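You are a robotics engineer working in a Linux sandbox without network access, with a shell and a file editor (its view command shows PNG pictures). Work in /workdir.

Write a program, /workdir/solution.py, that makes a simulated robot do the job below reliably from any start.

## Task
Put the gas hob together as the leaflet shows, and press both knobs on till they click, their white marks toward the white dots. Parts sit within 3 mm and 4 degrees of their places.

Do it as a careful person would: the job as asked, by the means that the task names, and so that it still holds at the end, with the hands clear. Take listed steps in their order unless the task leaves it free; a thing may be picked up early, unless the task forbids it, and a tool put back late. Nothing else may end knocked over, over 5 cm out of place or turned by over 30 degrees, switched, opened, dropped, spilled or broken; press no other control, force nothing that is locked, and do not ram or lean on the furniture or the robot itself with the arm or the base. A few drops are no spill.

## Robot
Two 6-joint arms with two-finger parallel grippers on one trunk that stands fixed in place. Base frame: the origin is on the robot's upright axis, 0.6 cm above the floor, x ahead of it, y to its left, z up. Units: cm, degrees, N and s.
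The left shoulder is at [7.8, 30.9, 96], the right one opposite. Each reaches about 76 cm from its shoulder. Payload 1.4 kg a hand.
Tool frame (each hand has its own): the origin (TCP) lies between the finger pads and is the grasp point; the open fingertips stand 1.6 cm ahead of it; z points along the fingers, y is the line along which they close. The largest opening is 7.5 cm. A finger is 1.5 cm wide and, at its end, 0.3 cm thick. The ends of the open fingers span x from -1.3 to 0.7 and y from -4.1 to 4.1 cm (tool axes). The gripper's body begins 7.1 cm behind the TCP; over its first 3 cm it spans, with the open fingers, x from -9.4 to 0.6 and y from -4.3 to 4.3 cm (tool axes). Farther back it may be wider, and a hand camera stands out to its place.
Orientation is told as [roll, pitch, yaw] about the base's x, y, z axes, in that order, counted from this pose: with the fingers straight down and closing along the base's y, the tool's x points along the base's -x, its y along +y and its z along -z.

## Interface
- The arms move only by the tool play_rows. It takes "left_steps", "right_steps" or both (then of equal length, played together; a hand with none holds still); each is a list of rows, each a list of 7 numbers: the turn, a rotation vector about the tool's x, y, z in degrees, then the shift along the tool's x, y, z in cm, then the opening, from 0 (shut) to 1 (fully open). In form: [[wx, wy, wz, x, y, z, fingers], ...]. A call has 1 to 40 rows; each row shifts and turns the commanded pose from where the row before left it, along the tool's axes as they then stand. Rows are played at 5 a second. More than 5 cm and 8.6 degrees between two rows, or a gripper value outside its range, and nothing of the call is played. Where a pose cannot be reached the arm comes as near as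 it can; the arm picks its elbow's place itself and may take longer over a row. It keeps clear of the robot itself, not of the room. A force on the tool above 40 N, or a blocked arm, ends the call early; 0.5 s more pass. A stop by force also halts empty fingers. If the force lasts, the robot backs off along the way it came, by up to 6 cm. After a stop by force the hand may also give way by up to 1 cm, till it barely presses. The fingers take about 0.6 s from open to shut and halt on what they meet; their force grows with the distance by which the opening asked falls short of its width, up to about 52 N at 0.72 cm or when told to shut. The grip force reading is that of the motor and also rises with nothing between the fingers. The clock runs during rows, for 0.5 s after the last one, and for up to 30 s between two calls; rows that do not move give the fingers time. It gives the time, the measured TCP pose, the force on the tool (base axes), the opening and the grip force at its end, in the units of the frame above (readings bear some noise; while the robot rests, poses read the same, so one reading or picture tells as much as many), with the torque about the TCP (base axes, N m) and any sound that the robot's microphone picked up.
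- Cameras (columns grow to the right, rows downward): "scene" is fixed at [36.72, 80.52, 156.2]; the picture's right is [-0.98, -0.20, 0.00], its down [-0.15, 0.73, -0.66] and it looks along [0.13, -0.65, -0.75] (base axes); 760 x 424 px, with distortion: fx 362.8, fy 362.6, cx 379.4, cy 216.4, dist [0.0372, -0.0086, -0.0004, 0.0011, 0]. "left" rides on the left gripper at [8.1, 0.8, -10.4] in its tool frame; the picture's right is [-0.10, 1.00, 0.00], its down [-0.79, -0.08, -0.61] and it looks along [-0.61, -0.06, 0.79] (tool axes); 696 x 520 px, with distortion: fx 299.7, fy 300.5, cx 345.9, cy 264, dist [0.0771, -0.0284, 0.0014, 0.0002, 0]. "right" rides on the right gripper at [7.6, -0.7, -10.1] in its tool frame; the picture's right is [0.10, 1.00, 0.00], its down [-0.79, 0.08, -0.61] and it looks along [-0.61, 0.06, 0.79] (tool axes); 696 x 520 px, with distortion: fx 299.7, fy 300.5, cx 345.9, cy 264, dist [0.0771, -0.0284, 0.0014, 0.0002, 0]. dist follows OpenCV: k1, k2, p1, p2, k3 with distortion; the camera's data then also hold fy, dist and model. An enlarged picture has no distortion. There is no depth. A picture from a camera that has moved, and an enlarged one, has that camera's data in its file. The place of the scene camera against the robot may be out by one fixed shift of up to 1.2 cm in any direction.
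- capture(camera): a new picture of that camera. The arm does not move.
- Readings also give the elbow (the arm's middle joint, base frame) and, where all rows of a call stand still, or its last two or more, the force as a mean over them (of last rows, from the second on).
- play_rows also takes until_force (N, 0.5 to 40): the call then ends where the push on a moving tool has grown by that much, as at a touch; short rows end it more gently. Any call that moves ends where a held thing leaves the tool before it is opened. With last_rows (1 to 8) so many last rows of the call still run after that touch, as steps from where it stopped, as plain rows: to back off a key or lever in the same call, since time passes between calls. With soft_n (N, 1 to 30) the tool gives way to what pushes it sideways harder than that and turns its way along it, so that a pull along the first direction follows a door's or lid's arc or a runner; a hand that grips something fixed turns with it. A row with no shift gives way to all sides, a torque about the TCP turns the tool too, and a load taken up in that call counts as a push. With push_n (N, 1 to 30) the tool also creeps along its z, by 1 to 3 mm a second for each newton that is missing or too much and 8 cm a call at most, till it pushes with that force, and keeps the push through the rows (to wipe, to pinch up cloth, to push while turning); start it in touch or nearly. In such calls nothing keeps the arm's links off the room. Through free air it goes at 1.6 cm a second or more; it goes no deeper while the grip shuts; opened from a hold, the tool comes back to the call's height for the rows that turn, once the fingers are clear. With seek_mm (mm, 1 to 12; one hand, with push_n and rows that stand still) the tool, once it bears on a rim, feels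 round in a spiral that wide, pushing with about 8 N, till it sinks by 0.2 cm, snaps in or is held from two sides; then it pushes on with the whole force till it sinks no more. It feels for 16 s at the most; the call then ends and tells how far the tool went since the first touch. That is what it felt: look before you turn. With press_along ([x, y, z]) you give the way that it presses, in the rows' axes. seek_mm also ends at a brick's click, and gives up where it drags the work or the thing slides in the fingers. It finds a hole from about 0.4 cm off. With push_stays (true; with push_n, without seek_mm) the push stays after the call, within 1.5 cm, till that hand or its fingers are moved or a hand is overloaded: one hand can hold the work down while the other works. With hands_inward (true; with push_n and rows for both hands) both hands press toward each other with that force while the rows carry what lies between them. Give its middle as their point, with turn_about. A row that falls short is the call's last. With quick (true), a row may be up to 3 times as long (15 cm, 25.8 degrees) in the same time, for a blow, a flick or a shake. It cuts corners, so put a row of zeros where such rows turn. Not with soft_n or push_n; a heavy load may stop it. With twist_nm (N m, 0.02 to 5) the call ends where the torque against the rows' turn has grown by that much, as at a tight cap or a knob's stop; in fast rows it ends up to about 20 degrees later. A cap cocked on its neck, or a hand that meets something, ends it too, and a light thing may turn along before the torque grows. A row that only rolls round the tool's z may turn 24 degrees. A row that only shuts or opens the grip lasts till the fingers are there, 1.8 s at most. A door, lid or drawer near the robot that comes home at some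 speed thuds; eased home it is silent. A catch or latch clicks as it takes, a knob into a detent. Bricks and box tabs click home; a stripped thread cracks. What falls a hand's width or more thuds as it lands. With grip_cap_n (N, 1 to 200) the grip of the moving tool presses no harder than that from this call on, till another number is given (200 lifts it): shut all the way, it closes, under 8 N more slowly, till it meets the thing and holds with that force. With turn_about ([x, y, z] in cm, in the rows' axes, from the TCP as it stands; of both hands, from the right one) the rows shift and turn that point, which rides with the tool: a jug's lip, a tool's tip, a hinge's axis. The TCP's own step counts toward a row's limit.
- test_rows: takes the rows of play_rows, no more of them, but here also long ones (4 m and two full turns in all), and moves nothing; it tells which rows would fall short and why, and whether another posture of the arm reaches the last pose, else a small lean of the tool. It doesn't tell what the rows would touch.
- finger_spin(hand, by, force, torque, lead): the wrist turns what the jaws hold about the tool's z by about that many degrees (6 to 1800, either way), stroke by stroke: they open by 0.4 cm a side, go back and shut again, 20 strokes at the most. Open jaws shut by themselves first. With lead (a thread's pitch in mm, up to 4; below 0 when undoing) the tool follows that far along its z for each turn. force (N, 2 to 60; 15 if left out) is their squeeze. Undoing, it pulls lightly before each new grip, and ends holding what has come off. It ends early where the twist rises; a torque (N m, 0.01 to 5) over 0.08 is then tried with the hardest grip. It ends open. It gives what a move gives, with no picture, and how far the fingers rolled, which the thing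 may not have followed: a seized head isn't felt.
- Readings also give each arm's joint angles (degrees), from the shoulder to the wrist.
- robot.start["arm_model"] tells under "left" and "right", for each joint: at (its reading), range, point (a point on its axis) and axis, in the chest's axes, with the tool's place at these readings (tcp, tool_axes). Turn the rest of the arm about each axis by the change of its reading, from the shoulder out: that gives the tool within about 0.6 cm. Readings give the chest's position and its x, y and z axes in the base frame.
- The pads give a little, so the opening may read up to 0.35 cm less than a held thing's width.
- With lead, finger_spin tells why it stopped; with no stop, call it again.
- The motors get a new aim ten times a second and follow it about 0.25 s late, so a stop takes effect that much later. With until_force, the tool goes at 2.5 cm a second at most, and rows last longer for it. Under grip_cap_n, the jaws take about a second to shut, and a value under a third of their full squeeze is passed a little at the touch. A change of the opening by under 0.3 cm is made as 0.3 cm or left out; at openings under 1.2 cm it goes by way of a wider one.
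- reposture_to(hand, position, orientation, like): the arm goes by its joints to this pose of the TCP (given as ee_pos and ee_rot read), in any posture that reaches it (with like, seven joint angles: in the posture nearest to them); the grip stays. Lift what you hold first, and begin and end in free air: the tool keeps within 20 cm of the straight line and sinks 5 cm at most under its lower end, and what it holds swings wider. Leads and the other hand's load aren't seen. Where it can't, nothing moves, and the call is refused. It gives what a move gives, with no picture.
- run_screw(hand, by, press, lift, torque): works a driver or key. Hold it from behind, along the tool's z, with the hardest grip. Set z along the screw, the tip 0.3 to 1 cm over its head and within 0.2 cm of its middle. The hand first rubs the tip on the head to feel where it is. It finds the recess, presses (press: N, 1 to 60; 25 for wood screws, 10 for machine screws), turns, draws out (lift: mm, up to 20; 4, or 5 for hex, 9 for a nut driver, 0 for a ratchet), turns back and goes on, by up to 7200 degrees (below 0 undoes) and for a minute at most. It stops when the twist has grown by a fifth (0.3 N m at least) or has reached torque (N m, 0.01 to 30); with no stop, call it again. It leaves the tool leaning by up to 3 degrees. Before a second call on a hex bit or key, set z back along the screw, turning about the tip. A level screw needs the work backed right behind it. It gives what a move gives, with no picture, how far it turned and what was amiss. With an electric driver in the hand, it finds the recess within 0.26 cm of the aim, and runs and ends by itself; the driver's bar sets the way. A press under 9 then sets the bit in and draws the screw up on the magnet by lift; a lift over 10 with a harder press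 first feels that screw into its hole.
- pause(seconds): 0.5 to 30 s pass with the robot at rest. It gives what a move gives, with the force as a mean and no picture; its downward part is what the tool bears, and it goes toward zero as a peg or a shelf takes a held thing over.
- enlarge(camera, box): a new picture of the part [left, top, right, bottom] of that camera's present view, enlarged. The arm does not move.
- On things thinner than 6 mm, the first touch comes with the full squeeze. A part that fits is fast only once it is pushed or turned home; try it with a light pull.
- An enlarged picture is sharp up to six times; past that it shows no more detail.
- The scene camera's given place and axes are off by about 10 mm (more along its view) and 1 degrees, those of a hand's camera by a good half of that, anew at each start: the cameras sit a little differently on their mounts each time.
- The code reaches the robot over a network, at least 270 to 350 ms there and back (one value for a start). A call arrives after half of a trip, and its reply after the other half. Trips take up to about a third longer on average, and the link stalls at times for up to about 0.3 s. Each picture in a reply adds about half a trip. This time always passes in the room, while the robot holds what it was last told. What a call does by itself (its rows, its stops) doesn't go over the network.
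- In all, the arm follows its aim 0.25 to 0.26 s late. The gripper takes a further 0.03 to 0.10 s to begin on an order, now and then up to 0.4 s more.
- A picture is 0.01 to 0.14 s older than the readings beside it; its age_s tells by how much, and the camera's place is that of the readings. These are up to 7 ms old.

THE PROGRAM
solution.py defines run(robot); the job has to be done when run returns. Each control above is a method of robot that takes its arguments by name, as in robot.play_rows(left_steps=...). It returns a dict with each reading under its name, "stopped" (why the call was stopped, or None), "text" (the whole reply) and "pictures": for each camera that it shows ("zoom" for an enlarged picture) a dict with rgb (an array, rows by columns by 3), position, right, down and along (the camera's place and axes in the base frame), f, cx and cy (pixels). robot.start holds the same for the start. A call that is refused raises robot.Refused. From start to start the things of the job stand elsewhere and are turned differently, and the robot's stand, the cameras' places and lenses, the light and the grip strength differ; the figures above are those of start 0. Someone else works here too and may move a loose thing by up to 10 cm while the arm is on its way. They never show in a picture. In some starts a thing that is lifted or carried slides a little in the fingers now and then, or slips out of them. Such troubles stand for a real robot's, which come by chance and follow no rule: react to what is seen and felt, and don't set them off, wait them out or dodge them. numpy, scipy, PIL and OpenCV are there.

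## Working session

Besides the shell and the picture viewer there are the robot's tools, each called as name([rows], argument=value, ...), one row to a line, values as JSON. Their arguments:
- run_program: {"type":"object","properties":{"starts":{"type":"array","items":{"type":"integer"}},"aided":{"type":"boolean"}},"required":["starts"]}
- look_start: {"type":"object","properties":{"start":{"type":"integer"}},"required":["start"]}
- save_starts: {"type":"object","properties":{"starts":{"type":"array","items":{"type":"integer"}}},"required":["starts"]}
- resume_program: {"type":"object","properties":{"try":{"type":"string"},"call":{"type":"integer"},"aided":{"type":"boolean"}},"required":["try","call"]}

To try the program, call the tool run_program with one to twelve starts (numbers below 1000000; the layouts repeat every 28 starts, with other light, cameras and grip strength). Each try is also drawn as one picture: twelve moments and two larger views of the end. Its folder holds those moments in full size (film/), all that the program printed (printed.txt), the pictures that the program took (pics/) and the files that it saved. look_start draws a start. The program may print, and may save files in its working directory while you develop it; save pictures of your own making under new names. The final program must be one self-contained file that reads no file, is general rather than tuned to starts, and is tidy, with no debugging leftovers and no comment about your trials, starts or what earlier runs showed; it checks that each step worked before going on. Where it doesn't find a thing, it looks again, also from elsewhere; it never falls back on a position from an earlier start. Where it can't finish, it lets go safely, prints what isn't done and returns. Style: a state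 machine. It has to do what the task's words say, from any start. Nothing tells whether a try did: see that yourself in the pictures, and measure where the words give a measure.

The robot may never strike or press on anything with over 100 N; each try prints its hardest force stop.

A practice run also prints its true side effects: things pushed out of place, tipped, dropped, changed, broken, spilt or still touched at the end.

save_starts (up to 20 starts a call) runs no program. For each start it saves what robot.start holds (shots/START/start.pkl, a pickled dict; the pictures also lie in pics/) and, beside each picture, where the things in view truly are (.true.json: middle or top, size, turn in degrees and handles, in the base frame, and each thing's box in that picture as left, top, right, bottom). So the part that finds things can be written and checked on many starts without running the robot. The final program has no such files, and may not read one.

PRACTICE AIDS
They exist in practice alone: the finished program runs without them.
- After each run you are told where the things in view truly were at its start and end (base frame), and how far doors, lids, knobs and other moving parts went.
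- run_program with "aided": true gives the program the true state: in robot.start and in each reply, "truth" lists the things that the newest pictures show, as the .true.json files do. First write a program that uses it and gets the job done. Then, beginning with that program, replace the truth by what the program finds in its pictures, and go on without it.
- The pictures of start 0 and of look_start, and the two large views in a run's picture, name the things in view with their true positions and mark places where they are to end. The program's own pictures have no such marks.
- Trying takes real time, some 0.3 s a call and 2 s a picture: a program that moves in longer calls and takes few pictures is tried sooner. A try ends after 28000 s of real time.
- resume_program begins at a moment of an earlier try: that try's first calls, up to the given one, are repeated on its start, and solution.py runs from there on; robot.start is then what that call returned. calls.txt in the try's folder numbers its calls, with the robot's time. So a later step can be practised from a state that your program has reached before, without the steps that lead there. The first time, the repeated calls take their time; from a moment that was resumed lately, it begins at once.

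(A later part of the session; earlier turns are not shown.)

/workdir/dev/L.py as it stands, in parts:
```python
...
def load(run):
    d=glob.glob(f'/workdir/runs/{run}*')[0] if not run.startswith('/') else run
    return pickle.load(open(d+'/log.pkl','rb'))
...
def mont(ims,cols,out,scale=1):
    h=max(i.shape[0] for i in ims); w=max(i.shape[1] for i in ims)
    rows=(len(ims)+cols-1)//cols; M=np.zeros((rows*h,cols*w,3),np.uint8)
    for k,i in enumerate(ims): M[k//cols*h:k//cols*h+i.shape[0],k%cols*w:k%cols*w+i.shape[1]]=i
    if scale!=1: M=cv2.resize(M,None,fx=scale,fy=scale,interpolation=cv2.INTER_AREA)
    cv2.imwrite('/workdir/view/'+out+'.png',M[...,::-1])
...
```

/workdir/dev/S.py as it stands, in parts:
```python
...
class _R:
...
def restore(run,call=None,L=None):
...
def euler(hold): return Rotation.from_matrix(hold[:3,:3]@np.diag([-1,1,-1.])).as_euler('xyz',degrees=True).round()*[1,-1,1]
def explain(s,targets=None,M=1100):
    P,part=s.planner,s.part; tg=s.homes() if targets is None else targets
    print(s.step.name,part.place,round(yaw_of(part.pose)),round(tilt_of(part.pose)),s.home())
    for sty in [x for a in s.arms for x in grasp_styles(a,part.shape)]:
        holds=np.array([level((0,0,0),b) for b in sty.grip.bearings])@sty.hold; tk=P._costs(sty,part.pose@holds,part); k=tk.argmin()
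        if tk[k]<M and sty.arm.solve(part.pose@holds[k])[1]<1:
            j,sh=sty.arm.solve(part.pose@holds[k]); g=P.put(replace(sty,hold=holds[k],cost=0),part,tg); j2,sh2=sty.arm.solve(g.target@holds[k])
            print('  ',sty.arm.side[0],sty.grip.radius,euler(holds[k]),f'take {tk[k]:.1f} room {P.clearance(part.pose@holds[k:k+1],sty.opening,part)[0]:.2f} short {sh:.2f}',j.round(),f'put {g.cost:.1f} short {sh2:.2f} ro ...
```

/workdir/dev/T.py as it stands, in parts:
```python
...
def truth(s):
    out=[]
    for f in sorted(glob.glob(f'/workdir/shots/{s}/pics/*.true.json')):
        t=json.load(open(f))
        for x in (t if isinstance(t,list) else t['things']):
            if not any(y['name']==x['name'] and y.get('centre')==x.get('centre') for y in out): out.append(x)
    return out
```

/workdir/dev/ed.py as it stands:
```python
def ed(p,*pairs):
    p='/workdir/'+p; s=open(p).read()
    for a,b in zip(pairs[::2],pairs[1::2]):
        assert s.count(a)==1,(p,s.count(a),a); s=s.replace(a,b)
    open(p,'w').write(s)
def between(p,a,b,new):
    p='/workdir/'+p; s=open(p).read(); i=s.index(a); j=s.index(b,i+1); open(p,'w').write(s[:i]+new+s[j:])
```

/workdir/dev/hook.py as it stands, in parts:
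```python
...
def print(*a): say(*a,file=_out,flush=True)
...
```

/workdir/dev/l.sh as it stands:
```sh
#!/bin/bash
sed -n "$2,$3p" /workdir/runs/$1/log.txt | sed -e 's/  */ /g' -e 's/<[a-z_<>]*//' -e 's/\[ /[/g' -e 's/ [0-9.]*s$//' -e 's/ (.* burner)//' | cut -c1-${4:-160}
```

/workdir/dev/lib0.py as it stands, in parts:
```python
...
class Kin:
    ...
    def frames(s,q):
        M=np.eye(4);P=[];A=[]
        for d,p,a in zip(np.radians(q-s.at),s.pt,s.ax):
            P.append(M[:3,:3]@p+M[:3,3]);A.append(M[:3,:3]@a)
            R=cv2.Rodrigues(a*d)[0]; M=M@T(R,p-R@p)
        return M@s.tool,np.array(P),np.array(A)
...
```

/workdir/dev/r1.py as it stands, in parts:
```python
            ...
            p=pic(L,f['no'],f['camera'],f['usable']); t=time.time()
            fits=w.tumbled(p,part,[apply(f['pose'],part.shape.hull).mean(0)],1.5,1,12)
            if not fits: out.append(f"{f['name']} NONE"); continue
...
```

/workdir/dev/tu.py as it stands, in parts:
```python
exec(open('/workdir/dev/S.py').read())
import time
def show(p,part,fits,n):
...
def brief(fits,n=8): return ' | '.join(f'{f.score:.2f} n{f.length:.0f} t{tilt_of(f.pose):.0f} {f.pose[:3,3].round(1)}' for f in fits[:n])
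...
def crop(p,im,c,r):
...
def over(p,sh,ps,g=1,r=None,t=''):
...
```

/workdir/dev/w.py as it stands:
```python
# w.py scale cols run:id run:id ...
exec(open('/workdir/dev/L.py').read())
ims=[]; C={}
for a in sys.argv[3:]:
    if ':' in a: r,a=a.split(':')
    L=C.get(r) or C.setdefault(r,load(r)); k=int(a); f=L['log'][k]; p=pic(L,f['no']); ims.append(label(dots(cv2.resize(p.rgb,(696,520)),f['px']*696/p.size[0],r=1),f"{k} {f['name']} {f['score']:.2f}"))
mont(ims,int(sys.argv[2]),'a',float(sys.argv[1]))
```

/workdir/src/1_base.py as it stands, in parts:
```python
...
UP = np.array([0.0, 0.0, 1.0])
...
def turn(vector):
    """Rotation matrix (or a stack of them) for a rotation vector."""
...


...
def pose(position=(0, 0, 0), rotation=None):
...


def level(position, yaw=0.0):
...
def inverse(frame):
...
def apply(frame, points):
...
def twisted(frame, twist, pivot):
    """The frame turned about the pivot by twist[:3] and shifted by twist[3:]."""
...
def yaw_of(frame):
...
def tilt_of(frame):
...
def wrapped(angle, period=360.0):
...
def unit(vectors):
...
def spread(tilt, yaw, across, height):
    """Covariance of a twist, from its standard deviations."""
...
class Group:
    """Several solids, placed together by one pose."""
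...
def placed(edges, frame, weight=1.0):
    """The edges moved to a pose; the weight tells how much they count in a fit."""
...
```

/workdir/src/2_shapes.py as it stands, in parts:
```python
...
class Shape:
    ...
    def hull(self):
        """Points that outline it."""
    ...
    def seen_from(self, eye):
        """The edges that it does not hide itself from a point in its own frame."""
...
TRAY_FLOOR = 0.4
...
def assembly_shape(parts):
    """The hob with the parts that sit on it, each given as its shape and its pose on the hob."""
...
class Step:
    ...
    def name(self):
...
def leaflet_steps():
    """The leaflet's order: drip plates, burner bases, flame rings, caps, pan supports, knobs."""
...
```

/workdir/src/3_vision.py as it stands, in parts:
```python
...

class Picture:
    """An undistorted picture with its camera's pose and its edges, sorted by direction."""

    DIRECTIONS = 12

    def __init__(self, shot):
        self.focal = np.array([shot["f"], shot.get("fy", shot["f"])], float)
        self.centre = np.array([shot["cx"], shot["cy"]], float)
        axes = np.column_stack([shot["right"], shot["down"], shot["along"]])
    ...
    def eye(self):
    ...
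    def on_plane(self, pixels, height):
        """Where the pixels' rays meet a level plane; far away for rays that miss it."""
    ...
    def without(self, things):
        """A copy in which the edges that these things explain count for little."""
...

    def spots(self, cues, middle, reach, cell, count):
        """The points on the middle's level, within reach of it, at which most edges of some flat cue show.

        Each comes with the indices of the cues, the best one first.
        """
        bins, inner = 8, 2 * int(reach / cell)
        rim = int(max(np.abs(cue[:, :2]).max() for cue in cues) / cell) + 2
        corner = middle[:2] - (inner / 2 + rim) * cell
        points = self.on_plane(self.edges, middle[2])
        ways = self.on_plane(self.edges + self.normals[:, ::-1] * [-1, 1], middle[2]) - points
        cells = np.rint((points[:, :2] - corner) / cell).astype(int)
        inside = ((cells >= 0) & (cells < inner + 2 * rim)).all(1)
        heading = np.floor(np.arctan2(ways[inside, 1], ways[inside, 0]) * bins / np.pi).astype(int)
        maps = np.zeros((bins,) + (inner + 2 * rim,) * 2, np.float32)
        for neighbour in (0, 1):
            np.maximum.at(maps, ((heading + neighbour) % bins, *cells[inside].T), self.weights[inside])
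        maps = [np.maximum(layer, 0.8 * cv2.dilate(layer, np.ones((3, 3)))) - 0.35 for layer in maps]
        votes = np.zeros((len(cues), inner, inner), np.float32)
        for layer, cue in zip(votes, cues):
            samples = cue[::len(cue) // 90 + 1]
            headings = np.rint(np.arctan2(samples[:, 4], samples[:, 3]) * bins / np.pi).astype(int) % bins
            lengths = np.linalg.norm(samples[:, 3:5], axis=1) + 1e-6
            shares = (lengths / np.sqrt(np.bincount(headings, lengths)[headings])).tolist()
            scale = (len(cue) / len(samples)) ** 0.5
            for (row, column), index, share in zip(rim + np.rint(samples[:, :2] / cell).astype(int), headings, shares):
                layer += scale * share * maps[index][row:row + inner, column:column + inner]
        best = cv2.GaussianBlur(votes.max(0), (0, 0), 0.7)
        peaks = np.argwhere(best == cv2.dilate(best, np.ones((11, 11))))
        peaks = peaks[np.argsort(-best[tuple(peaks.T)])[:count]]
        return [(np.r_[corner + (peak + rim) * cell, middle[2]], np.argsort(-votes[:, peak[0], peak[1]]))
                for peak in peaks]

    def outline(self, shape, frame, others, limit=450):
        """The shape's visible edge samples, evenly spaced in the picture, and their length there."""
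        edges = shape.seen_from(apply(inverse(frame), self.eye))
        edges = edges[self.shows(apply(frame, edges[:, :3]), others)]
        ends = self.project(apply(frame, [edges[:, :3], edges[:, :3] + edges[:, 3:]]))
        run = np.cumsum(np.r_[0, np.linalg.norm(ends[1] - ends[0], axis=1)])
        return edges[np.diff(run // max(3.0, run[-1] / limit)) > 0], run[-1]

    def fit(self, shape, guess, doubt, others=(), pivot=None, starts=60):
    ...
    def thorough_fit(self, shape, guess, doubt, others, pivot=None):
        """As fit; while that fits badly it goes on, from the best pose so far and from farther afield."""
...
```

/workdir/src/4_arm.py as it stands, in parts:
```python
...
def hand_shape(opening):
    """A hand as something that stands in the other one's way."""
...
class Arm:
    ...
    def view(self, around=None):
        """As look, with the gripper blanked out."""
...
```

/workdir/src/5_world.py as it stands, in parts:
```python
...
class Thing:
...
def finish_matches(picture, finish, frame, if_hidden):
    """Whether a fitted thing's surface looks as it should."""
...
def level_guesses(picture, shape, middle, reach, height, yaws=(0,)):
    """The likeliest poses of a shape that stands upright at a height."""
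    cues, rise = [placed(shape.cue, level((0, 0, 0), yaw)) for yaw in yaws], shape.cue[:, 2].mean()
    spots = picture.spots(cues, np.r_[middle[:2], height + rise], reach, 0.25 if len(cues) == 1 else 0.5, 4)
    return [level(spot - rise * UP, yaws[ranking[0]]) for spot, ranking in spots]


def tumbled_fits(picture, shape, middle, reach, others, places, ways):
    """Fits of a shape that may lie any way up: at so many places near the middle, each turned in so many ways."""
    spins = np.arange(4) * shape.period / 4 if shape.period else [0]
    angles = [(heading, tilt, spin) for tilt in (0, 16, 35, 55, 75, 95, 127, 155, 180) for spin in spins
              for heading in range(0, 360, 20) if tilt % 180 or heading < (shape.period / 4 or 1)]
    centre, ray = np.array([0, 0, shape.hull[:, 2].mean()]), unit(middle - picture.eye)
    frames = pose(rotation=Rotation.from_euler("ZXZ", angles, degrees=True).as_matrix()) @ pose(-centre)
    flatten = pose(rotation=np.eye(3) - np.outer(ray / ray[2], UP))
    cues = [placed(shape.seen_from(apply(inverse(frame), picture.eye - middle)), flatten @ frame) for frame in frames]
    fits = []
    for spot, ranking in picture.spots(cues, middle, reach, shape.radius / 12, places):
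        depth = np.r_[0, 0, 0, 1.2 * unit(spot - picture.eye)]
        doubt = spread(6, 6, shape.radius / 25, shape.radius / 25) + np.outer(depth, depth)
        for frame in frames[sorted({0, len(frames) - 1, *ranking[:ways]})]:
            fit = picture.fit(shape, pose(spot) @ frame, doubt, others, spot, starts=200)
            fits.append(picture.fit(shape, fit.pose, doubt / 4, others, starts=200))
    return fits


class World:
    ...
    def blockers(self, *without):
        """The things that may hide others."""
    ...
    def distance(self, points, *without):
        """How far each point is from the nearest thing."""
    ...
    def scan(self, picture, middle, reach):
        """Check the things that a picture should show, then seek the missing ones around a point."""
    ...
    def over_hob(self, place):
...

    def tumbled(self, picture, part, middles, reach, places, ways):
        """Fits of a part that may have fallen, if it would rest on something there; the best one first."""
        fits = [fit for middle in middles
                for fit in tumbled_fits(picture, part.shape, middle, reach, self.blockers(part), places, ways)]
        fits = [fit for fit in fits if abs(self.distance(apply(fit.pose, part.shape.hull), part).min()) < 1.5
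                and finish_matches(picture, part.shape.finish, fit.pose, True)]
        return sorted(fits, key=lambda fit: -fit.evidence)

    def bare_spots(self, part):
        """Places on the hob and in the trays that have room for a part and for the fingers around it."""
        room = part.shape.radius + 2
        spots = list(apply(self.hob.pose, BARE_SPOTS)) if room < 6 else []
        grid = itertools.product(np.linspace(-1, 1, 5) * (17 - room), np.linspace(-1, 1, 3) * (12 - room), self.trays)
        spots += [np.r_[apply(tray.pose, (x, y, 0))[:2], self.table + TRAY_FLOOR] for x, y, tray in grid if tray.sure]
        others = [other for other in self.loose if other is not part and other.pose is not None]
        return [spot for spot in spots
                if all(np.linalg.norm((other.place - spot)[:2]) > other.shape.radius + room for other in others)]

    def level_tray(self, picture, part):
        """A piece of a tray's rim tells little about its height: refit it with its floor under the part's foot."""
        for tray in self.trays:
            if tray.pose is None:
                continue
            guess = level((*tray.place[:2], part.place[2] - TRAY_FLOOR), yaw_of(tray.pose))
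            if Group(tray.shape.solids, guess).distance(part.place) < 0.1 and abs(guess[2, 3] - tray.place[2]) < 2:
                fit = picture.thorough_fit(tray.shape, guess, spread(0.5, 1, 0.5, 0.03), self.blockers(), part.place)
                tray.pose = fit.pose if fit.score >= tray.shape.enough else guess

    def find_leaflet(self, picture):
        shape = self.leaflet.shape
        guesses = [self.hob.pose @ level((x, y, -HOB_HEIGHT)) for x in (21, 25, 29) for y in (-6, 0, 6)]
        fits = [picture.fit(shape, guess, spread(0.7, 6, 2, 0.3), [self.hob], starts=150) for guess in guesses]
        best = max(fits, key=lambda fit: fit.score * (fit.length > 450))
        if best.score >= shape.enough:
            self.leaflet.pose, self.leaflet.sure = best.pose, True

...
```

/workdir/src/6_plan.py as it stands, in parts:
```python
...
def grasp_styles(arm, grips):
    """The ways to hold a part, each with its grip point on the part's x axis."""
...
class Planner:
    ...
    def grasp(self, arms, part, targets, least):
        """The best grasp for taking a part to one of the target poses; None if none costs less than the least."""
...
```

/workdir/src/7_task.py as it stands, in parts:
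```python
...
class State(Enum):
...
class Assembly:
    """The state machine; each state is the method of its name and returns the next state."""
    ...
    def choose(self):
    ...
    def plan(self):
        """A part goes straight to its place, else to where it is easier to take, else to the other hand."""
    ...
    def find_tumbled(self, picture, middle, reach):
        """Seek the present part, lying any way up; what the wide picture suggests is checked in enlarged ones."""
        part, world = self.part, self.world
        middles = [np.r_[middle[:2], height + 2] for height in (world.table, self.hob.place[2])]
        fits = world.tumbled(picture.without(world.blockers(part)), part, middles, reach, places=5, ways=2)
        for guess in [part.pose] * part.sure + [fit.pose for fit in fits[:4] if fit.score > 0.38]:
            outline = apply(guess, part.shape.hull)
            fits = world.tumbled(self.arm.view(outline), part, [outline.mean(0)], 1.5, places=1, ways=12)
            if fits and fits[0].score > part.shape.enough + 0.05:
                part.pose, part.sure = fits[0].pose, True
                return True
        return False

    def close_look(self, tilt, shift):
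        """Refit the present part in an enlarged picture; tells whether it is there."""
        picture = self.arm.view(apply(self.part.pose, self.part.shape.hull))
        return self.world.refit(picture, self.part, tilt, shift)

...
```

```bash
cd /workdir && grep -n "^==\|^[A-Z]\|grasp\|SEATED" runs/023_start123/log.txt | grep -A100 "knob" | tail -62 | sed 's/(.* burner)//' | cut -c1-110 | grep -v "choose\|recover"; python3 dev/w.py 0.7 4 023_start123:428 450 671 023_start117:496
```

```text
647:== locate left knob  t910.5 real1090
653:== plan left knob  t916.8 real1096
654:   grasp left 0 [0. 0. 0.] 3.1 False part [25.81 38.99 75.57] 0.1
655:== pick left knob  t916.8 real1097
669:== carry left knob  t944.6 real1119
672:== seat left knob  t954.0 real1133
679:== press left knob  t966.3 real1149
684:== inspect left knob  t969.4 real1159
689:   SEATED knob  [ 0.04  0.01 -0.06] 0.6 -1.3
692:== locate left knob  t979.4 real1172
698:== plan right knob  t989.3 real1181
699:   grasp right 0 [   0.  -15. -180.] 2.1 True part [ 35.19 -20.99  75.52] 0.3
700:== pick right knob  t989.3 real1182
711:PICK: the fingers do not get to the knob 
716:== locate right knob  t1037.5 real1227
722:== plan right knob  t1041.9 real1233
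723:   grasp right 0 [   0.   -8. -180.] 8.0 True part [ 35.27 -20.99  75.53] 0.2
724:== pick right knob  t1041.9 real1235
735:PICK: the fingers do not get to the knob 
740:== locate right knob  t1090.1 real1281
746:== plan right knob  t1094.1 real1288
747:   grasp right 0 [   0.  -22. -180.] 13.1 True part [ 35.29 -20.99  75.53] 0.3
748:== pick right knob  t1094.1 real1289
762:== set_down right knob  t1133.1 real1323
768:== locate right knob  t1158.5 real1345
943:== search right knob  t1184.5 real1378
978:== locate right knob  t1203.0 real1393
990:== plan right knob  t1209.0 real1401
991:   grasp right 0 [ 0. -8.  0.] 5.6 False part [ 34.66 -21.56  76.32] 11.4
992:== pick right knob  t1209.0 real1401
1010:== carry right knob  t1248.9 real1429
1013:== seat right knob  t1256.9 real1441
1020:== press right knob  t1277.9 real1486
1025:== inspect right knob  t1282.5 real1508
1030:   SEATED knob  [ 0.01  0.04 -0.05] 0.6 0.9
1033:== finish right  t1293.6 real1529
1034:The hob is assembled.
```

View /workdir/view/a.png

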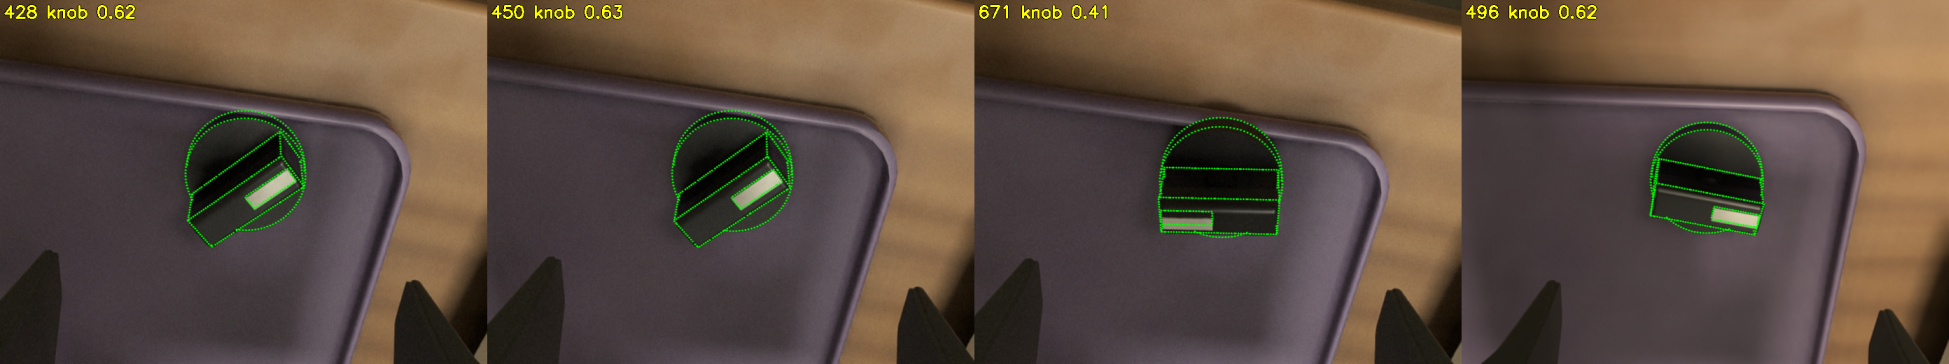

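```bash
cd /workdir && cat > /tmp/a.py <<'E'
exec(open('/workdir/dev/tu.py').read())
L=load('023_start123'); s=restore('023_start123',-2,L); w=s.world; part=s.part; print(part.shape.name)
ims=[]
for k in (671,674,675,676):
    f=L['log'][k]; print(k,f['no'],f['name'],f['by'],f['score'],tilt_of(f['pose']),f['pose'][:3,3])
f=L['log'][671]; p=pic(L,f['no'],f['camera'],f['usable'])
fits=tumbled_fits(p,part.shape,apply(f['pose'],part.shape.hull).mean(0),1.5,w.blockers(part),1,12)
fits.sort(key=lambda f:-f.evidence)
print(brief(fits,14)); print([(round(w.distance(apply(x.pose,part.shape.hull),part).min(),1),finish_matches(p,part.shape.finish,x.pose,True)) for x in fits])
mont([over(p,part.shape,x.pose,3,r=3,t=f'{x.score:.2f} {tilt_of(x.pose):.0f}') for x in fits[:5]],5,'a',0.7)
E
python3 /tmp/a.py
```

```text
knob
671 193 knob thorough_fit<refit<close_look<locate 0.40822614317699873 3.344286314442862 [ 34.75 -21.54  76.51]
674 193 knob thorough_fit<refit<close_look<locate 0.5157311620993985 11.983379349295383 [ 34.67 -21.56  76.28]
675 192 tray thorough_fit<level_tray<locate<g 0.818804913195388 1.5053541776208876 [ 53.82 -25.56  75.43]
676 194 hob sight<look<pick<g 0.0 0.0 [41.71 12.33 81.31]
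0.41 n1702 t20 [ 33.5 -22.1  78. ] | 0.36 n1627 t4 [ 34.8 -21.5  76.1] | 0.36 n1638 t23 [ 34.8 -21.6  76.7] | 0.35 n1623 t5 [ 34.8 -21.5  76.1] | 0.35 n1628 t22 [ 34.9 -21.5  76.5] | 0.34 n1681 t19 [ 34.9 -21.5  76.5] | 0.34 n1560 t13 [ 34.4 -21.8  76.2] | 0.34 n1509 t13 [ 34.7 -21.2  75.2] | 0.31 n1675 t5 [ 34.8 -21.5  76.1] | 0.31 n1661 t5 [ 34.8 -21.5  76.1] | 0.31 n1677 t5 [ 34.8 -21.5  76.1] | 0.28 n1703 t22 [ 34.8 -21.6  77. ] | 0.24 n1044 t177 [ 34.5 -21.7  78.9] | 0.20 n1668 t6 [ 34.7 -21.5  76.2]
[(np.float64(2.0), np.True_), (np.float64(0.2), False), (np.float64(0.2), False), (np.float64(0.1), np.True_), (np.float64(0.0), False), (np.float64(0.1), False), (np.float64(0.5), np.True_), (np.float64(-0.4), False), (np.float64(0.1), False), (np.float64(0.2), np.True_), (np.float64(0.2), False), (np.float64(0.5), False), (np.float64(0.6), True), (np.float64(0.2), np.True_)]
```

View /workdir/view/a.png

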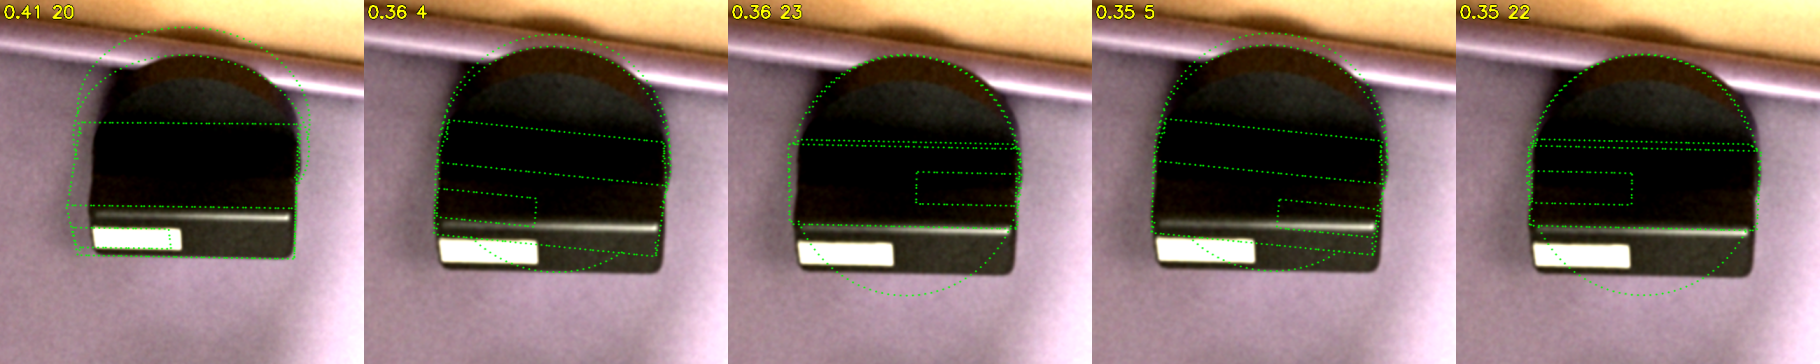

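```bash
cd /workdir && cat > /tmp/e.py <<'E'
exec(open('dev/ed.py').read())
between('src/3_vision.py','    def spots(self','    def outline(self','''    def spots(self, cues, middle, reach, cell, count):
        """The spots on the middle's level, within reach of it, at which the edges of some flat cue show best.

        Each is a list of all the cues' indices with their exact places, the best one first.
        """
        inner = 2 * int(reach / cell)
        rim = int(max(np.abs(cue[:, :2]).max() for cue in cues) / cell) + 2
        corner = middle[:2] - (inner / 2 + rim) * cell
        maps = self._edge_maps(np.r_[corner, middle[2]], cell, inner + 2 * rim)
        votes = np.zeros((len(cues), inner, inner), np.float32)
        for layer, cue in zip(votes, cues):
            stride = len(cue) // 120 + 1
            places, ways = rim + np.rint(cue[::stride, :2] / cell).astype(int), stride * cue[::stride, 3:5] + 1e-6
            headings = np.rint(np.arctan2(ways[:, 1], ways[:, 0]) * len(maps) / np.pi).astype(int) % len(maps)
            lengths = np.linalg.norm(ways, axis=1)
            shares = lengths / np.sqrt(np.bincount(headings, lengths)[headings])  # parallel edges tell less
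            for (row, column), heading, share in zip(places, headings, shares.tolist()):
                layer += share * maps[heading][row:row + inner, column:column + inner]
        best = cv2.GaussianBlur(votes.max(0), (0, 0), 0.7)
        peaks = np.argwhere(best == cv2.dilate(best, np.ones((11, 11))))
        around = np.array(list(itertools.product(range(-5, 6), repeat=2)))
        for peak in peaks[np.argsort(-best[tuple(peaks.T)])[:count]]:
            cells = np.clip(peak + around, 0, inner - 1)
            near = votes[:, cells[:, 0], cells[:, 1]]
            yield [(index, np.r_[corner + (cells[near[index].argmax()] + rim) * cell, middle[2]])
                   for index in np.argsort(-near.max(1))]

    def _edge_maps(self, corner, cell, size, bins=8):
        """The edges as they would lie on a level square, one map for each heading; below zero where there is none."""
        points = self.on_plane(self.edges, corner[2])
        ways = self.on_plane(self.edges + self.normals[:, ::-1] * [-1, 1], corner[2]) - points
        cells = np.rint((points - corner)[:, :2] / cell).astype(int)
        inside = ((cells >= 0) & (cells < size)).all(1)
        heading = np.floor(np.arctan2(ways[inside, 1], ways[inside, 0]) * bins / np.pi).astype(int)
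        maps = np.zeros((bins, size, size), np.float32)
        for neighbour in (0, 1):
            np.maximum.at(maps, ((heading + neighbour) % bins, *cells[inside].T), self.weights[inside] ** POW)
        return [np.maximum(layer, 0.8 * cv2.dilate(layer, np.ones((3, 3)))) - BIAS for layer in maps]

''')
ed('src/3_vision.py','class Picture:','POW=1; BIAS=0.35\nclass Picture:')
ed('src/5_world.py','return [level(spot - rise * UP, yaws[ranking[0]]) for spot, ranking in spots]','return [level(place - rise * UP, yaws[index]) for (index, place), *_ in spots]')
between('src/5_world.py','    for spot, ranking in picture.spots','    return fits','''    for ranking in picture.spots(cues, middle, reach, shape.radius / CELLS, places):
        for index, place in ranking[:ways] + [entry for entry in ranking[ways:] if entry[0] in (0, len(cues) - 1)]:
            depth = np.r_[0, 0, 0, 1.2 * unit(place - picture.eye)]
            doubt = spread(6, 6, shape.radius / 25, shape.radius / 25) + np.outer(depth, depth)
            fit = picture.fit(shape, pose(place) @ frames[index], doubt, others, place, starts=200)
            fits.append(picture.fit(shape, fit.pose, doubt / 4, others, starts=200))
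''')
ed('src/5_world.py','def tumbled_fits','CELLS=12\ndef tumbled_fits')
E
python3 /tmp/e.py
cat > dev/r2.py <<'E'
# artificial tilts of logged zoom pictures
exec(open('/workdir/dev/tu.py').read())
import os
if not os.path.exists('/tmp/cases.pkl'):
    C=[]; rg=np.random.default_rng(1)
    for run in ['023_start113','023_start117','023_start123','023_start135','023_start128','023_start132']:
        L=load(run); last={}
        for k,f in enumerate(L['log']):
            if ('close_look<locate' in f['by'] or 'close_look<pick' in f['by']) and f['score']>0.5: last[f['no']]=f
        for f in last.values():
            if rg.random()<(0.7 if f['name']=='knob' else 0.14): C.append((dict(shots={f['no']:L['shots'][f['no']]}),f))
    pickle.dump(C,open('/tmp/cases.pkl','wb'))
C=pickle.load(open('/tmp/cases.pkl','rb')); SH={s.shape.name:s.shape for s in leaflet_steps()}
WAYS=12
for a in sys.argv[1:]:
    exec(a); res={}; t=time.time(); bad=[]
    for n,(L,f) in enumerate(C):
        rg=np.random.default_rng(n); sh=SH[f['name']]; c=apply(f['pose'],sh.hull).mean(0)
        while True:
            T=twisted(np.eye(4),np.r_[rg.normal(size=3)*[25,25,90],0,0,0],c)
            if unit((T@f['camera'])[:3,3]-c)[2]>0.8: break
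        p=pic(L,f['no'],T@f['camera'],f['usable']); true=T@f['pose']
        fits=tumbled_fits(p,sh,c+rg.normal(size=3)*0.3+rg.normal()*0.7*unit(c-p.eye),1.5,(),1,WAYS)
        fits=sorted([x for x in fits if finish_matches(p,sh.finish,x.pose,True)],key=lambda x:-x.evidence)
        ok=False
        if fits:
            d=inverse(true)@fits[0].pose; ok=tilt_of(d)<4 and np.linalg.norm(d[:3,3])<0.5 and (not sh.period or abs(wrapped(yaw_of(d),sh.period))<5)
        res.setdefault(sh.name.split()[-1],[]).append(ok)
        if not ok: bad.append(f'{n}:{f["score"]:.2f}>{fits[0].score if fits else 0:.2f}')
    print(a,{k:f'{sum(v)}/{len(v)}' for k,v in res.items()},f'{(time.time()-t)/len(C):.1f}s',' '.join(bad),flush=True)
E
export OMP_NUM_THREADS=1 OPENBLAS_NUM_THREADS=1; python3 dev/r2.py; (timeout 570 python3 dev/r2.py "POW=1" > /tmp/o1 2>&1 &  timeout 570 python3 dev/r2.py "POW=3;CELLS=16;BIAS=0.25" > /tmp/o2 2>&1; wait); cat /tmp/o1 /tmp/o2
```

```text
POW=1 {'base': '4/6', 'ring': '8/9', 'cap': '2/6', 'support': '10/10', 'knob': '36/48', 'plate': '8/9'} 5.8s 0:0.86>0.37 2:0.81>0.41 5:0.68>0.45 14:0.79>0.50 22:0.62>0.54 25:0.76>0.38 27:0.81>0.15 32:0.70>0.47 35:0.66>0.37 37:0.62>0.53 40:0.67>0.36 45:0.78>0.28 46:0.71>0.61 48:0.75>0.54 49:0.75>0.42 53:0.72>0.40 60:0.69>0.39 79:0.68>0.47 82:0.75>0.33 84:0.71>0.44
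POW=3;CELLS=16;BIAS=0.25 {'base': '5/6', 'ring': '9/9', 'cap': '3/6', 'support': '10/10', 'knob': '35/48', 'plate': '9/9'} 5.7s 2:0.81>0.68 5:0.68>0.45 14:0.79>0.64 18:0.78>0.55 23:0.77>0.42 24:0.69>0.42 27:0.81>0.53 32:0.70>0.48 35:0.66>0.37 37:0.62>0.56 51:0.77>0.63 53:0.72>0.38 60:0.69>0.59 68:0.73>0.37 79:0.68>0.47 82:0.75>0.31 84:0.71>0.42
```

```bash
cd /workdir && cat > /tmp/e.py <<'E'
exec(open('dev/ed.py').read())
between('src/5_world.py','CELLS=12','class World','''CELLS=12; STEP=15; POLISH=3
def tumbles(shape, step):
    """Poses about the shape's middle in which it is turned every way, from upright to upside down."""
    angles = [(heading, tilt, yaw - heading) for tilt in np.linspace(0, 180, 180 // step + 1)
              for heading in np.linspace(0, 360, int(360 / step * np.sin(np.radians(tilt))) + 1, endpoint=False)
              for yaw in np.arange(0, shape.period or 1, step)]
    rotations = Rotation.from_euler("ZXZ", angles, degrees=True).as_matrix()
    return pose(rotation=rotations) @ pose(-shape.hull[:, 2].mean() * UP)


def tumbled_fits(picture, shape, middle, reach, others, places, ways):
    """Fits of a shape that may lie any way up: at so many places near the middle, each turned in so many ways."""
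    frames, ray = tumbles(shape, STEP), unit(middle - picture.eye)
    flatten = pose(rotation=np.eye(3) - np.outer(ray / ray[2], UP))
    cues = [placed(shape.seen_from(apply(inverse(frame), picture.eye - middle)), flatten @ frame) for frame in frames]
    fits = []
    for ranking in picture.spots(cues, middle, reach, shape.radius / CELLS, places):
        for index, place in ranking[:ways] + [entry for entry in ranking[ways:] if entry[0] in (0, len(cues) - 1)]:
            depth = np.r_[0, 0, 0, 1.2 * unit(place - picture.eye)]
            doubt = spread(6, 6, shape.radius / 25, shape.radius / 25) + np.outer(depth, depth)
            fits.append(picture.fit(shape, pose(place) @ frames[index], doubt, others, place, starts=200))
    for fit in sorted(fits, key=lambda fit: -fit.evidence)[:POLISH]:
        for slack in (1, 0.25):
            again = picture.fit(shape, fit.pose, slack * doubt, others, apply(fit.pose, shape.hull).mean(0), starts=400)
            fit = max(fit, again, key=lambda fit: fit.evidence)
        fits.append(fit)
    return fits


''')
E
python3 /tmp/e.py
export OMP_NUM_THREADS=1 OPENBLAS_NUM_THREADS=1; (python3 dev/r2.py "POW=3;CELLS=16;BIAS=0.25;STEP=18" > /tmp/o1 2>&1 &  python3 dev/r2.py "POW=3;CELLS=12;BIAS=0.35;STEP=18" > /tmp/o2 2>&1; wait); cat /tmp/o1 /tmp/o2
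```

```text
POW=3;CELLS=16;BIAS=0.25;STEP=18 {'base': '5/6', 'ring': '9/9', 'cap': '5/6', 'support': '10/10', 'knob': '47/48', 'plate': '8/9'} 6.5s 27:0.81>0.54 60:0.69>0.59 69:0.78>0.81 87:0.67>0.49
POW=3;CELLS=12;BIAS=0.35;STEP=18 {'base': '5/6', 'ring': '9/9', 'cap': '5/6', 'support': '10/10', 'knob': '48/48', 'plate': '9/9'} 6.5s 27:0.81>0.25 60:0.69>0.59
```

```bash
cd /workdir && cat > /tmp/e.py <<'E'
exec(open('dev/ed.py').read())
ed('src/3_vision.py','POW=1; BIAS=0.35\n','','** POW','** 3','- BIAS','- 0.35')
ed('src/5_world.py','CELLS=12; STEP=15; POLISH=3\n','','[:POLISH]','[:3]','shape.radius / CELLS','shape.radius / cells',
'''def tumbled_fits(picture, shape, middle, reach, others, places, ways):
    """Fits of a shape that may lie any way up: at so many places near the middle, each turned in so many ways."""
    frames, ray = tumbles(shape, STEP), unit(middle - picture.eye)
''','''def tumbled_fits(picture, shape, middle, reach, others):
    """Fits of a shape that may lie any way up: thorough ones at one place, or quick ones over a wide area."""
    step, cells, places, ways = (18, 12, 1, 12) if reach < 5 else (30 if shape.period else 18, 9, 5, 2)
    frames, ray = tumbles(shape, step), unit(middle - picture.eye)
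''')
between('src/5_world.py','    def tumbled(self','    def bare_spots','''    def tumbled(self, picture, part, middles, reach):
        """Fits of a part that may have fallen, if it would rest on something there; the likeliest one first."""
        fits = [fit for middle in middles for fit in tumbled_fits(picture, part.shape, middle, reach, self.blockers(part))
                if abs(self.distance(apply(fit.pose, part.shape.hull), part).min()) < 1.5
                and finish_matches(picture, part.shape.finish, fit.pose, True)]
        return sorted(fits, key=lambda fit: -fit.evidence * (1.15 if tilt_of(fit.pose) < 3 else 1))

''')
between('src/5_world.py','    def level_tray','    def find_leaflet','''    def level_tray(self, picture, part):
        """A piece of a tray's rim tells little about its height: refit it with its floor under an upright part."""
        for tray in self.trays:
            if tray.pose is None or tilt_of(part.pose) > 2.5:
                continue
            guess = level((*tray.place[:2], part.place[2] - TRAY_FLOOR), yaw_of(tray.pose))
            if Group(tray.shape.solids, guess).distance(part.place) < 0.1 and abs(guess[2, 3] - tray.place[2]) < 2:
                fit = picture.thorough_fit(tray.shape, guess, spread(0.5, 1, 0.5, 0.03), self.blockers(), part.place)
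                tray.pose = fit.pose if fit.score >= tray.shape.enough else guess

''')
between('src/7_task.py','        fits = world.tumbled(picture.without','    def close_look','''        fits = world.tumbled(picture.without(world.blockers(part)), part, middles, reach)
        guesses, checked = [part.pose] * part.sure + [fit.pose for fit in fits if fit.score > 0.38], []
        for outline in (apply(guess, part.shape.hull) for guess in guesses):
            if len(checked) < 3 and all(np.linalg.norm(outline.mean(0) - place) > 2 for place in checked):
                checked.append(outline.mean(0))
                fits = world.tumbled(self.arm.view(outline), part, checked[-1:], 1.5)
                if fits and fits[0].score > part.shape.enough + 0.05:
                    part.pose, part.sure = fits[0].pose, True
                    return True
        return False

''')
E
python3 /tmp/e.py; sed -i 's/,1.5,1,12)/,1.5)/' dev/r1.py; sed -i 's/,1.5,(),1,WAYS)/,1.5,())/' dev/r2.py
cat > dev/r3.py <<'E'
# survey regression against the true places
exec(open('/workdir/dev/tu.py').read())
sys.path.insert(0,'/workdir/dev'); from T import truth
for d in sorted(x for a in sys.argv[1:] for x in glob.glob(f'/workdir/runs/{a}*')):
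    L=load(d); n=int(d.split('start')[-1]); tr=truth(n%28)
    if len(L.get('extra',{}))<2: continue
    call=min(k for k in L['extra'] if k!='start'); s=restore(d,call,L); w=s.world
    for t in w.loose+w.trays: t.pose,t.sure=None,False
    last={}
    for f in L['log']:
        if 'scan_from' in f['by'] and f['name']!='hob': last[f['no']]=f
    for f in list(last.values())[:4]:
        p=pic(L,f['no'],f['camera'],f['usable']); w.scan(p,p.on_plane(p.size*[[0.5,0.35]],w.table)[0],30)
    h=[x for x in tr if x['name']=='gas hob'][0]; H=level(h['centre'][:2]+[h['foot_top_z'][0]+6.2],h['yaw']+90)@pose((-1,0,0)); T=H@inverse(w.hob.pose); o=[]
    for t in w.loose+w.trays:
        if t.pose is None: o.append('MISSING '+t.shape.name); continue
        e=min([np.linalg.norm(apply(T,t.place)[:2]-x['centre'][:2]) for x in tr if t.shape.name in x['name']] or [-1])
        if e>1.5 or not t.sure: o.append(f'{t.shape.name} {e:.1f} {t.sure}')
    print(d.split('/')[-1],o,flush=True)
E
export OMP_NUM_THREADS=1 OPENBLAS_NUM_THREADS=1; (python3 dev/r3.py 023 022 020 > /tmp/o1 2>&1 &  python3 dev/r3.py 021 017 > /tmp/o2 2>&1; wait); cat /tmp/o1 /tmp/o2
```

```text
Traceback (most recent call last):
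  File "/workdir/dev/r3.py", line 5, in <module>
    L=load(d); n=int(d.split('start')[-1]); tr=truth(n%28)
  File "<string>", line 8, in load
FileNotFoundError: [Errno 2] No such file or directory: '/workdir/runs/020_start13/log.pkl'
```

```bash
cd /workdir && sed -i "s#glob.glob(f'/workdir/runs/{a}\*')):#glob.glob(f'/workdir/runs/{a}*') if glob.glob(x+'/log.pkl')):#" dev/r3.py; export OMP_NUM_THREADS=1 OPENBLAS_NUM_THREADS=1; (python3 dev/r3.py 023_start11 023_start12 > /tmp/o1 2>&1 &  python3 dev/r3.py 023_start13 022 > /tmp/o2 2>&1; wait); cat /tmp/o1 /tmp/o2; df -h /workdir | tail -1
```

```text
023_start113 []
023_start117 []
023_start120 []
023_start123 []
023_start126 []
023_start128 []
023_start129 []
022_start13 []
022_start8 []
023_start132 ['MISSING drip plate']
023_start133 []
023_start135 []
/dev/vda        252G  6.8G   75G   9% /
```

```bash
cd /workdir && grep -n "plate" runs/023_start132/log.txt | head -12 | cut -c1-120; cat > /tmp/e.py <<'E'
exec(open('dev/ed.py').read())
ed('dev/S.py','grasp_styles(a,part.shape)','grasp_styles(a,[g for g in part.shape.grips if g.beneath==(tilt_of(tg[0])>30)])')
E
python3 /tmp/e.py
cat > dev/p1.py <<'E'
exec(open('/workdir/dev/S.py').read())
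sys.path.insert(0,'/workdir/dev'); from T import truth
import time,os
def scene(n):
    tr=truth(n); t=[x for x in tr if x['name']=='gas hob'][0]; r=_R(); r.start=pickle.load(open(f'/workdir/shots/{n}/start.pkl','rb')); s=Assembly(r); w=s.world
    w.hob.pose=level(t['centre'][:2]+[t['foot_top_z'][0]+6.2],t['yaw']+90)@pose((-1,0,0)); w.leaflet.pose=w.hob.pose@level((24.5,0,-6.2)); left=list(tr)
    for th in w.loose+w.trays:
        c=[x for x in left if th.shape.name in x['name']]
        if c: left.remove(c[0]); x=c[0]; th.pose=level(x['centre'][:2]+[x['foot_top_z'][0]],x['yaw']+90); th.sure=True
    return s
def seat(s):
    s.world.loose.remove(s.part); s.step.seated=level(s.step.home); s.hob.shape=assembly_shape([(x.shape,x.seated) for x in s.steps if x.seated is not None])
def told(s):
    g=s.grasp; e=euler(pose(rotation=turn((180*g.grip.beneath,0,0)))@g.hold)
    return ('' if (g.arm.side=='left')==(s.step.burner=='large') else 'X')+('w' if g.grip.radius else '')+f'{e[1]:.0f}'+(f'r{abs(e[0]):.0f}' if abs(e[0])>1 else '')+f':{g.cost:.0f}'
def play(s):
    o=''
    for _ in range(4):
        try: s.plan()
        except Trouble: o+='NONE'; break
        o+=told(s); s.offered=None; s.world.giving_hand.pose=None
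        if s.errand is State.CARRY: break
        s.part.pose=s.grasp.target
        if s.errand is State.OFFER:
            o+='>O>'; s.world.giving_hand=Thing(hand_shape(s.grasp.width),s.grasp.target@s.grasp.hold); s.offered=s.grasp; s.arm=[a for a in s.arms if a is not s.grasp.arm][0]
        else: o+='>S'+('h' if s.world.over_hob(s.part.place) else 't')+'>'
    s.offered=None; s.world.giving_hand.pose=None
    return o
if __name__=='__main__' and sys.argv[0].endswith('p1.py'):
  for n in [int(a) for a in sys.argv[1:]] or range(28):
    s=scene(n); o=f'{n:2d} '; t0=time.time()
    while s.choose() is not State.FINISH:
        o+=(play(s) if s.part.pose is not None else '??')+' '; seat(s)
    print(o,f'{time.time()-t0:.0f}s',flush=True)
E
export OMP_NUM_THREADS=1 OPENBLAS_NUM_THREADS=1; (python3 dev/p1.py $(seq 0 13) > /tmp/o1 2>&1 &  python3 dev/p1.py $(seq 14 27) > /tmp/o2 2>&1; wait); cat /tmp/o1 /tmp/o2
```

```text
61:   fit#52 p19 drip plate _seek<scan<scan_from sc 0.71 n 449 d [ 0.18 -0.11 -0.   -0.42  0.05  0.26] 0.1s
62:   fit#53 p19 drip plate _seek<scan<scan_from sc 0.22 n 449 d [-0.01  0.13  0.   -0.07  0.22 -0.13] 0.1s
63:   fit#54 p19 drip plate _seek<scan<scan_from sc 0.13 n 449 d [ 0.04 -0.22 -0.    0.04  0.03  0.21] 0.1s
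64:   fit#55 p19 drip plate _seek<scan<scan_from sc 0.21 n 422 d [-0.12  0.02  0.   -0.    0.2  -0.07] 0.1s
65:   fit#56 p19 drip plate _seek<scan<scan_from sc 0.20 n 449 d [ 0.04  0.06  0.   -0.09  0.19 -0.14] 0.1s
66:   fit#57 p19 drip plate _seek<scan<scan_from sc 0.13 n 449 d [ 0.04 -0.22 -0.    0.04  0.03  0.21] 0.1s
67:   fit#58 p19 drip plate _seek<scan<scan_from sc 0.22 n 394 d [ 0.08  0.15  0.    0.04  0.1  -0.08] 0.1s
86:   fit#77 p20 drip plate _seek<scan<scan_from sc 0.17 n 450 d [ 0.12 -0.13 -0.   -0.15  0.02 -0.01] 0.1s
139:   fit#130 p21 drip plate _seek<scan<scan_from sc 0.60 n 450 d [ 0.28 -0.45 -0.   -0.12  0.1   0.32] 0.1s
140:   fit#131 p21 drip plate _seek<scan<scan_from sc 0.25 n 449 d [ 0.08  0.31 -0.    0.62 -0.09  0.25] 0.1s
141:   fit#132 p21 drip plate _seek<scan<scan_from sc 0.14 n 450 d [-0.06 -0.03  0.    0.1  -0.08  0.16] 0.1s
200:== locate right drip plate (small burner) t118.2 real157
 0 22:1 w22r22:14 w15r32:12 28:3 22:1 w28:5 22:2 22:3 w15:1 w15:1 15:1 15:1>Sh>X22:9  10s
 1 15:1 15:1 w15:3 22:1 15:1 w15:3 15:1 15:2 w15:1 w15:1 15:10>St>-0:4 -0:4  7s
 2 15:1 15:1 w15:3 28:3 15:0 w15:3 15:1 15:1 w15:1 w15:1 -0:4 15:2>St>-0:4  7s
 3 15:1 38:6 w28:6 15:0 15:0 w15:3 15:1 15:2 w15:1 w15:1 -0:6 8:4  6s
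 4 22:1 38:7 w15r32:11 42:10 22:1 w15:3 15:1 22:3 w15:1 w15:1 15:1 15:1>Sh>X15:7  10s
 5 42:9 22:1 w22:4 w15r32:13 28:2 w15:3 15:1 28:3 w22:1 w15:1 15:1 15:2>St>15:2  13s
 6 15:1 42:10 w38:9 15:1 15:1 w15:4 15:1 15:2 w15:1 w15:1 15:1 -0:5  8s
 7 22:1 42:9 w33:8 28:2 22:1 w15:4 22:2 22:3 w15:1 w15:1 15:1 15:1>Sh>15:1>Sh>15:1>Sh>15:1>Sh>  14s
 8 w15r22:10 15:1 w15:4 w8r44:22 33:4 w15:3 15:1 28:5 w22:2 w15:1 -0:3 15:1  11s
 9 22:1 22:1 w28:5 33:4 15:1 w15:3 15:1 15:2 w15:1 w15:1 15:2>St>15:3 -0:4  8s
10 22:1 28:2 w28:5 22:1 15:0 w15:3 15:2 15:1 w15:1 w15:1 8:3 8:2  7s
11 33:4 15:1 w15:3 w15r32:12 22:1 w15:3 15:1 22:4 w15:1 w15:1 -0:5 15:1>Sh>X8:4  11s
12 28:3 15:0 w15:3 33:4 15:1 w15:3 15:1 15:2 w15:1 w15:1 8:6>St>8:3 8:2  7s
13 33:4 15:1 w15:4 42:9 15:1 w15:3 15:1 15:1 w15:1 w15:1 -0:7 15:2>St>8:4  9s
14 15:0 22:1 w15r44:13 15:1 15:0 w15:3 15:1 15:2 w15:1 w15:1 -0:4 -0:3>St>8:2  9s
15 22:1 33:5 w15r44:13 33:5 22:1 w15:3 8:2 22:2 w15:1 w15:1 15:1 15:2  8s
16 15:0 28:3 w28:7 22:1 15:0 w15:3 15:3 15:1 w15:1 w15:1 8:2 8:1  5s
17 33:4 15:1 w15:3 33:4 15:1 w15:3 15:1 15:2 w15:1 w15:1 -0:9 -0:4  6s
18 22:2 22:1 w15:4 28:2 15:1 w15:3 15:1 15:2 w15:1 w15:1 8:2 8:2  5s
19 15:0 22:1 w22:4 22:1 15:0 w15:3 15:1 15:2 w15:1 w15:1 8:1 8:2  5s
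20 15:0 w22r22:14 w15r32:12 22:1 15:0 w28:5 22:2 15:1 w15:1 w15:1 15:2>St>15:2 8:2  9s
21 w15r22:13 28:3 w33:9 w8r38:17 28:3 w15:3 15:1 28:4 w22:2 w15:1 15:1 15:1  11s
22 22:1 w22r22:14 w15r38:14 w15r38:12 15:0 w33:7 28:4 8:2 w15:1 w22:2 15:1 15:2>Sh>15:2  14s
23 22:1 w42r22:20 w8r44:15 33:4 22:1 w28:6 22:2 22:2 w15:1 w15:1 15:1 15:2  11s
24 15:1 22:1 w22:4 38:7 15:1 w15:3 15:1 15:2 w15:1 w15:1 8:1 15:1>Sh>X8:4  8s
25 28:2 28:3 w28:6 33:4 22:1 w15:3 15:1 22:2 w15:1 w15:1 15:1 15:2>St>15:2  8s
26 28:2 28:3 w15r32:12 46:12 15:0 w15:3 15:1 15:2 w15:1 w15:0 15:1 15:1  9s
27 28:4 28:2 w28:5 42:9 22:1 w15:3 15:1 22:2 w15:1 w15:1 15:2>St>15:2 15:2  9s
```

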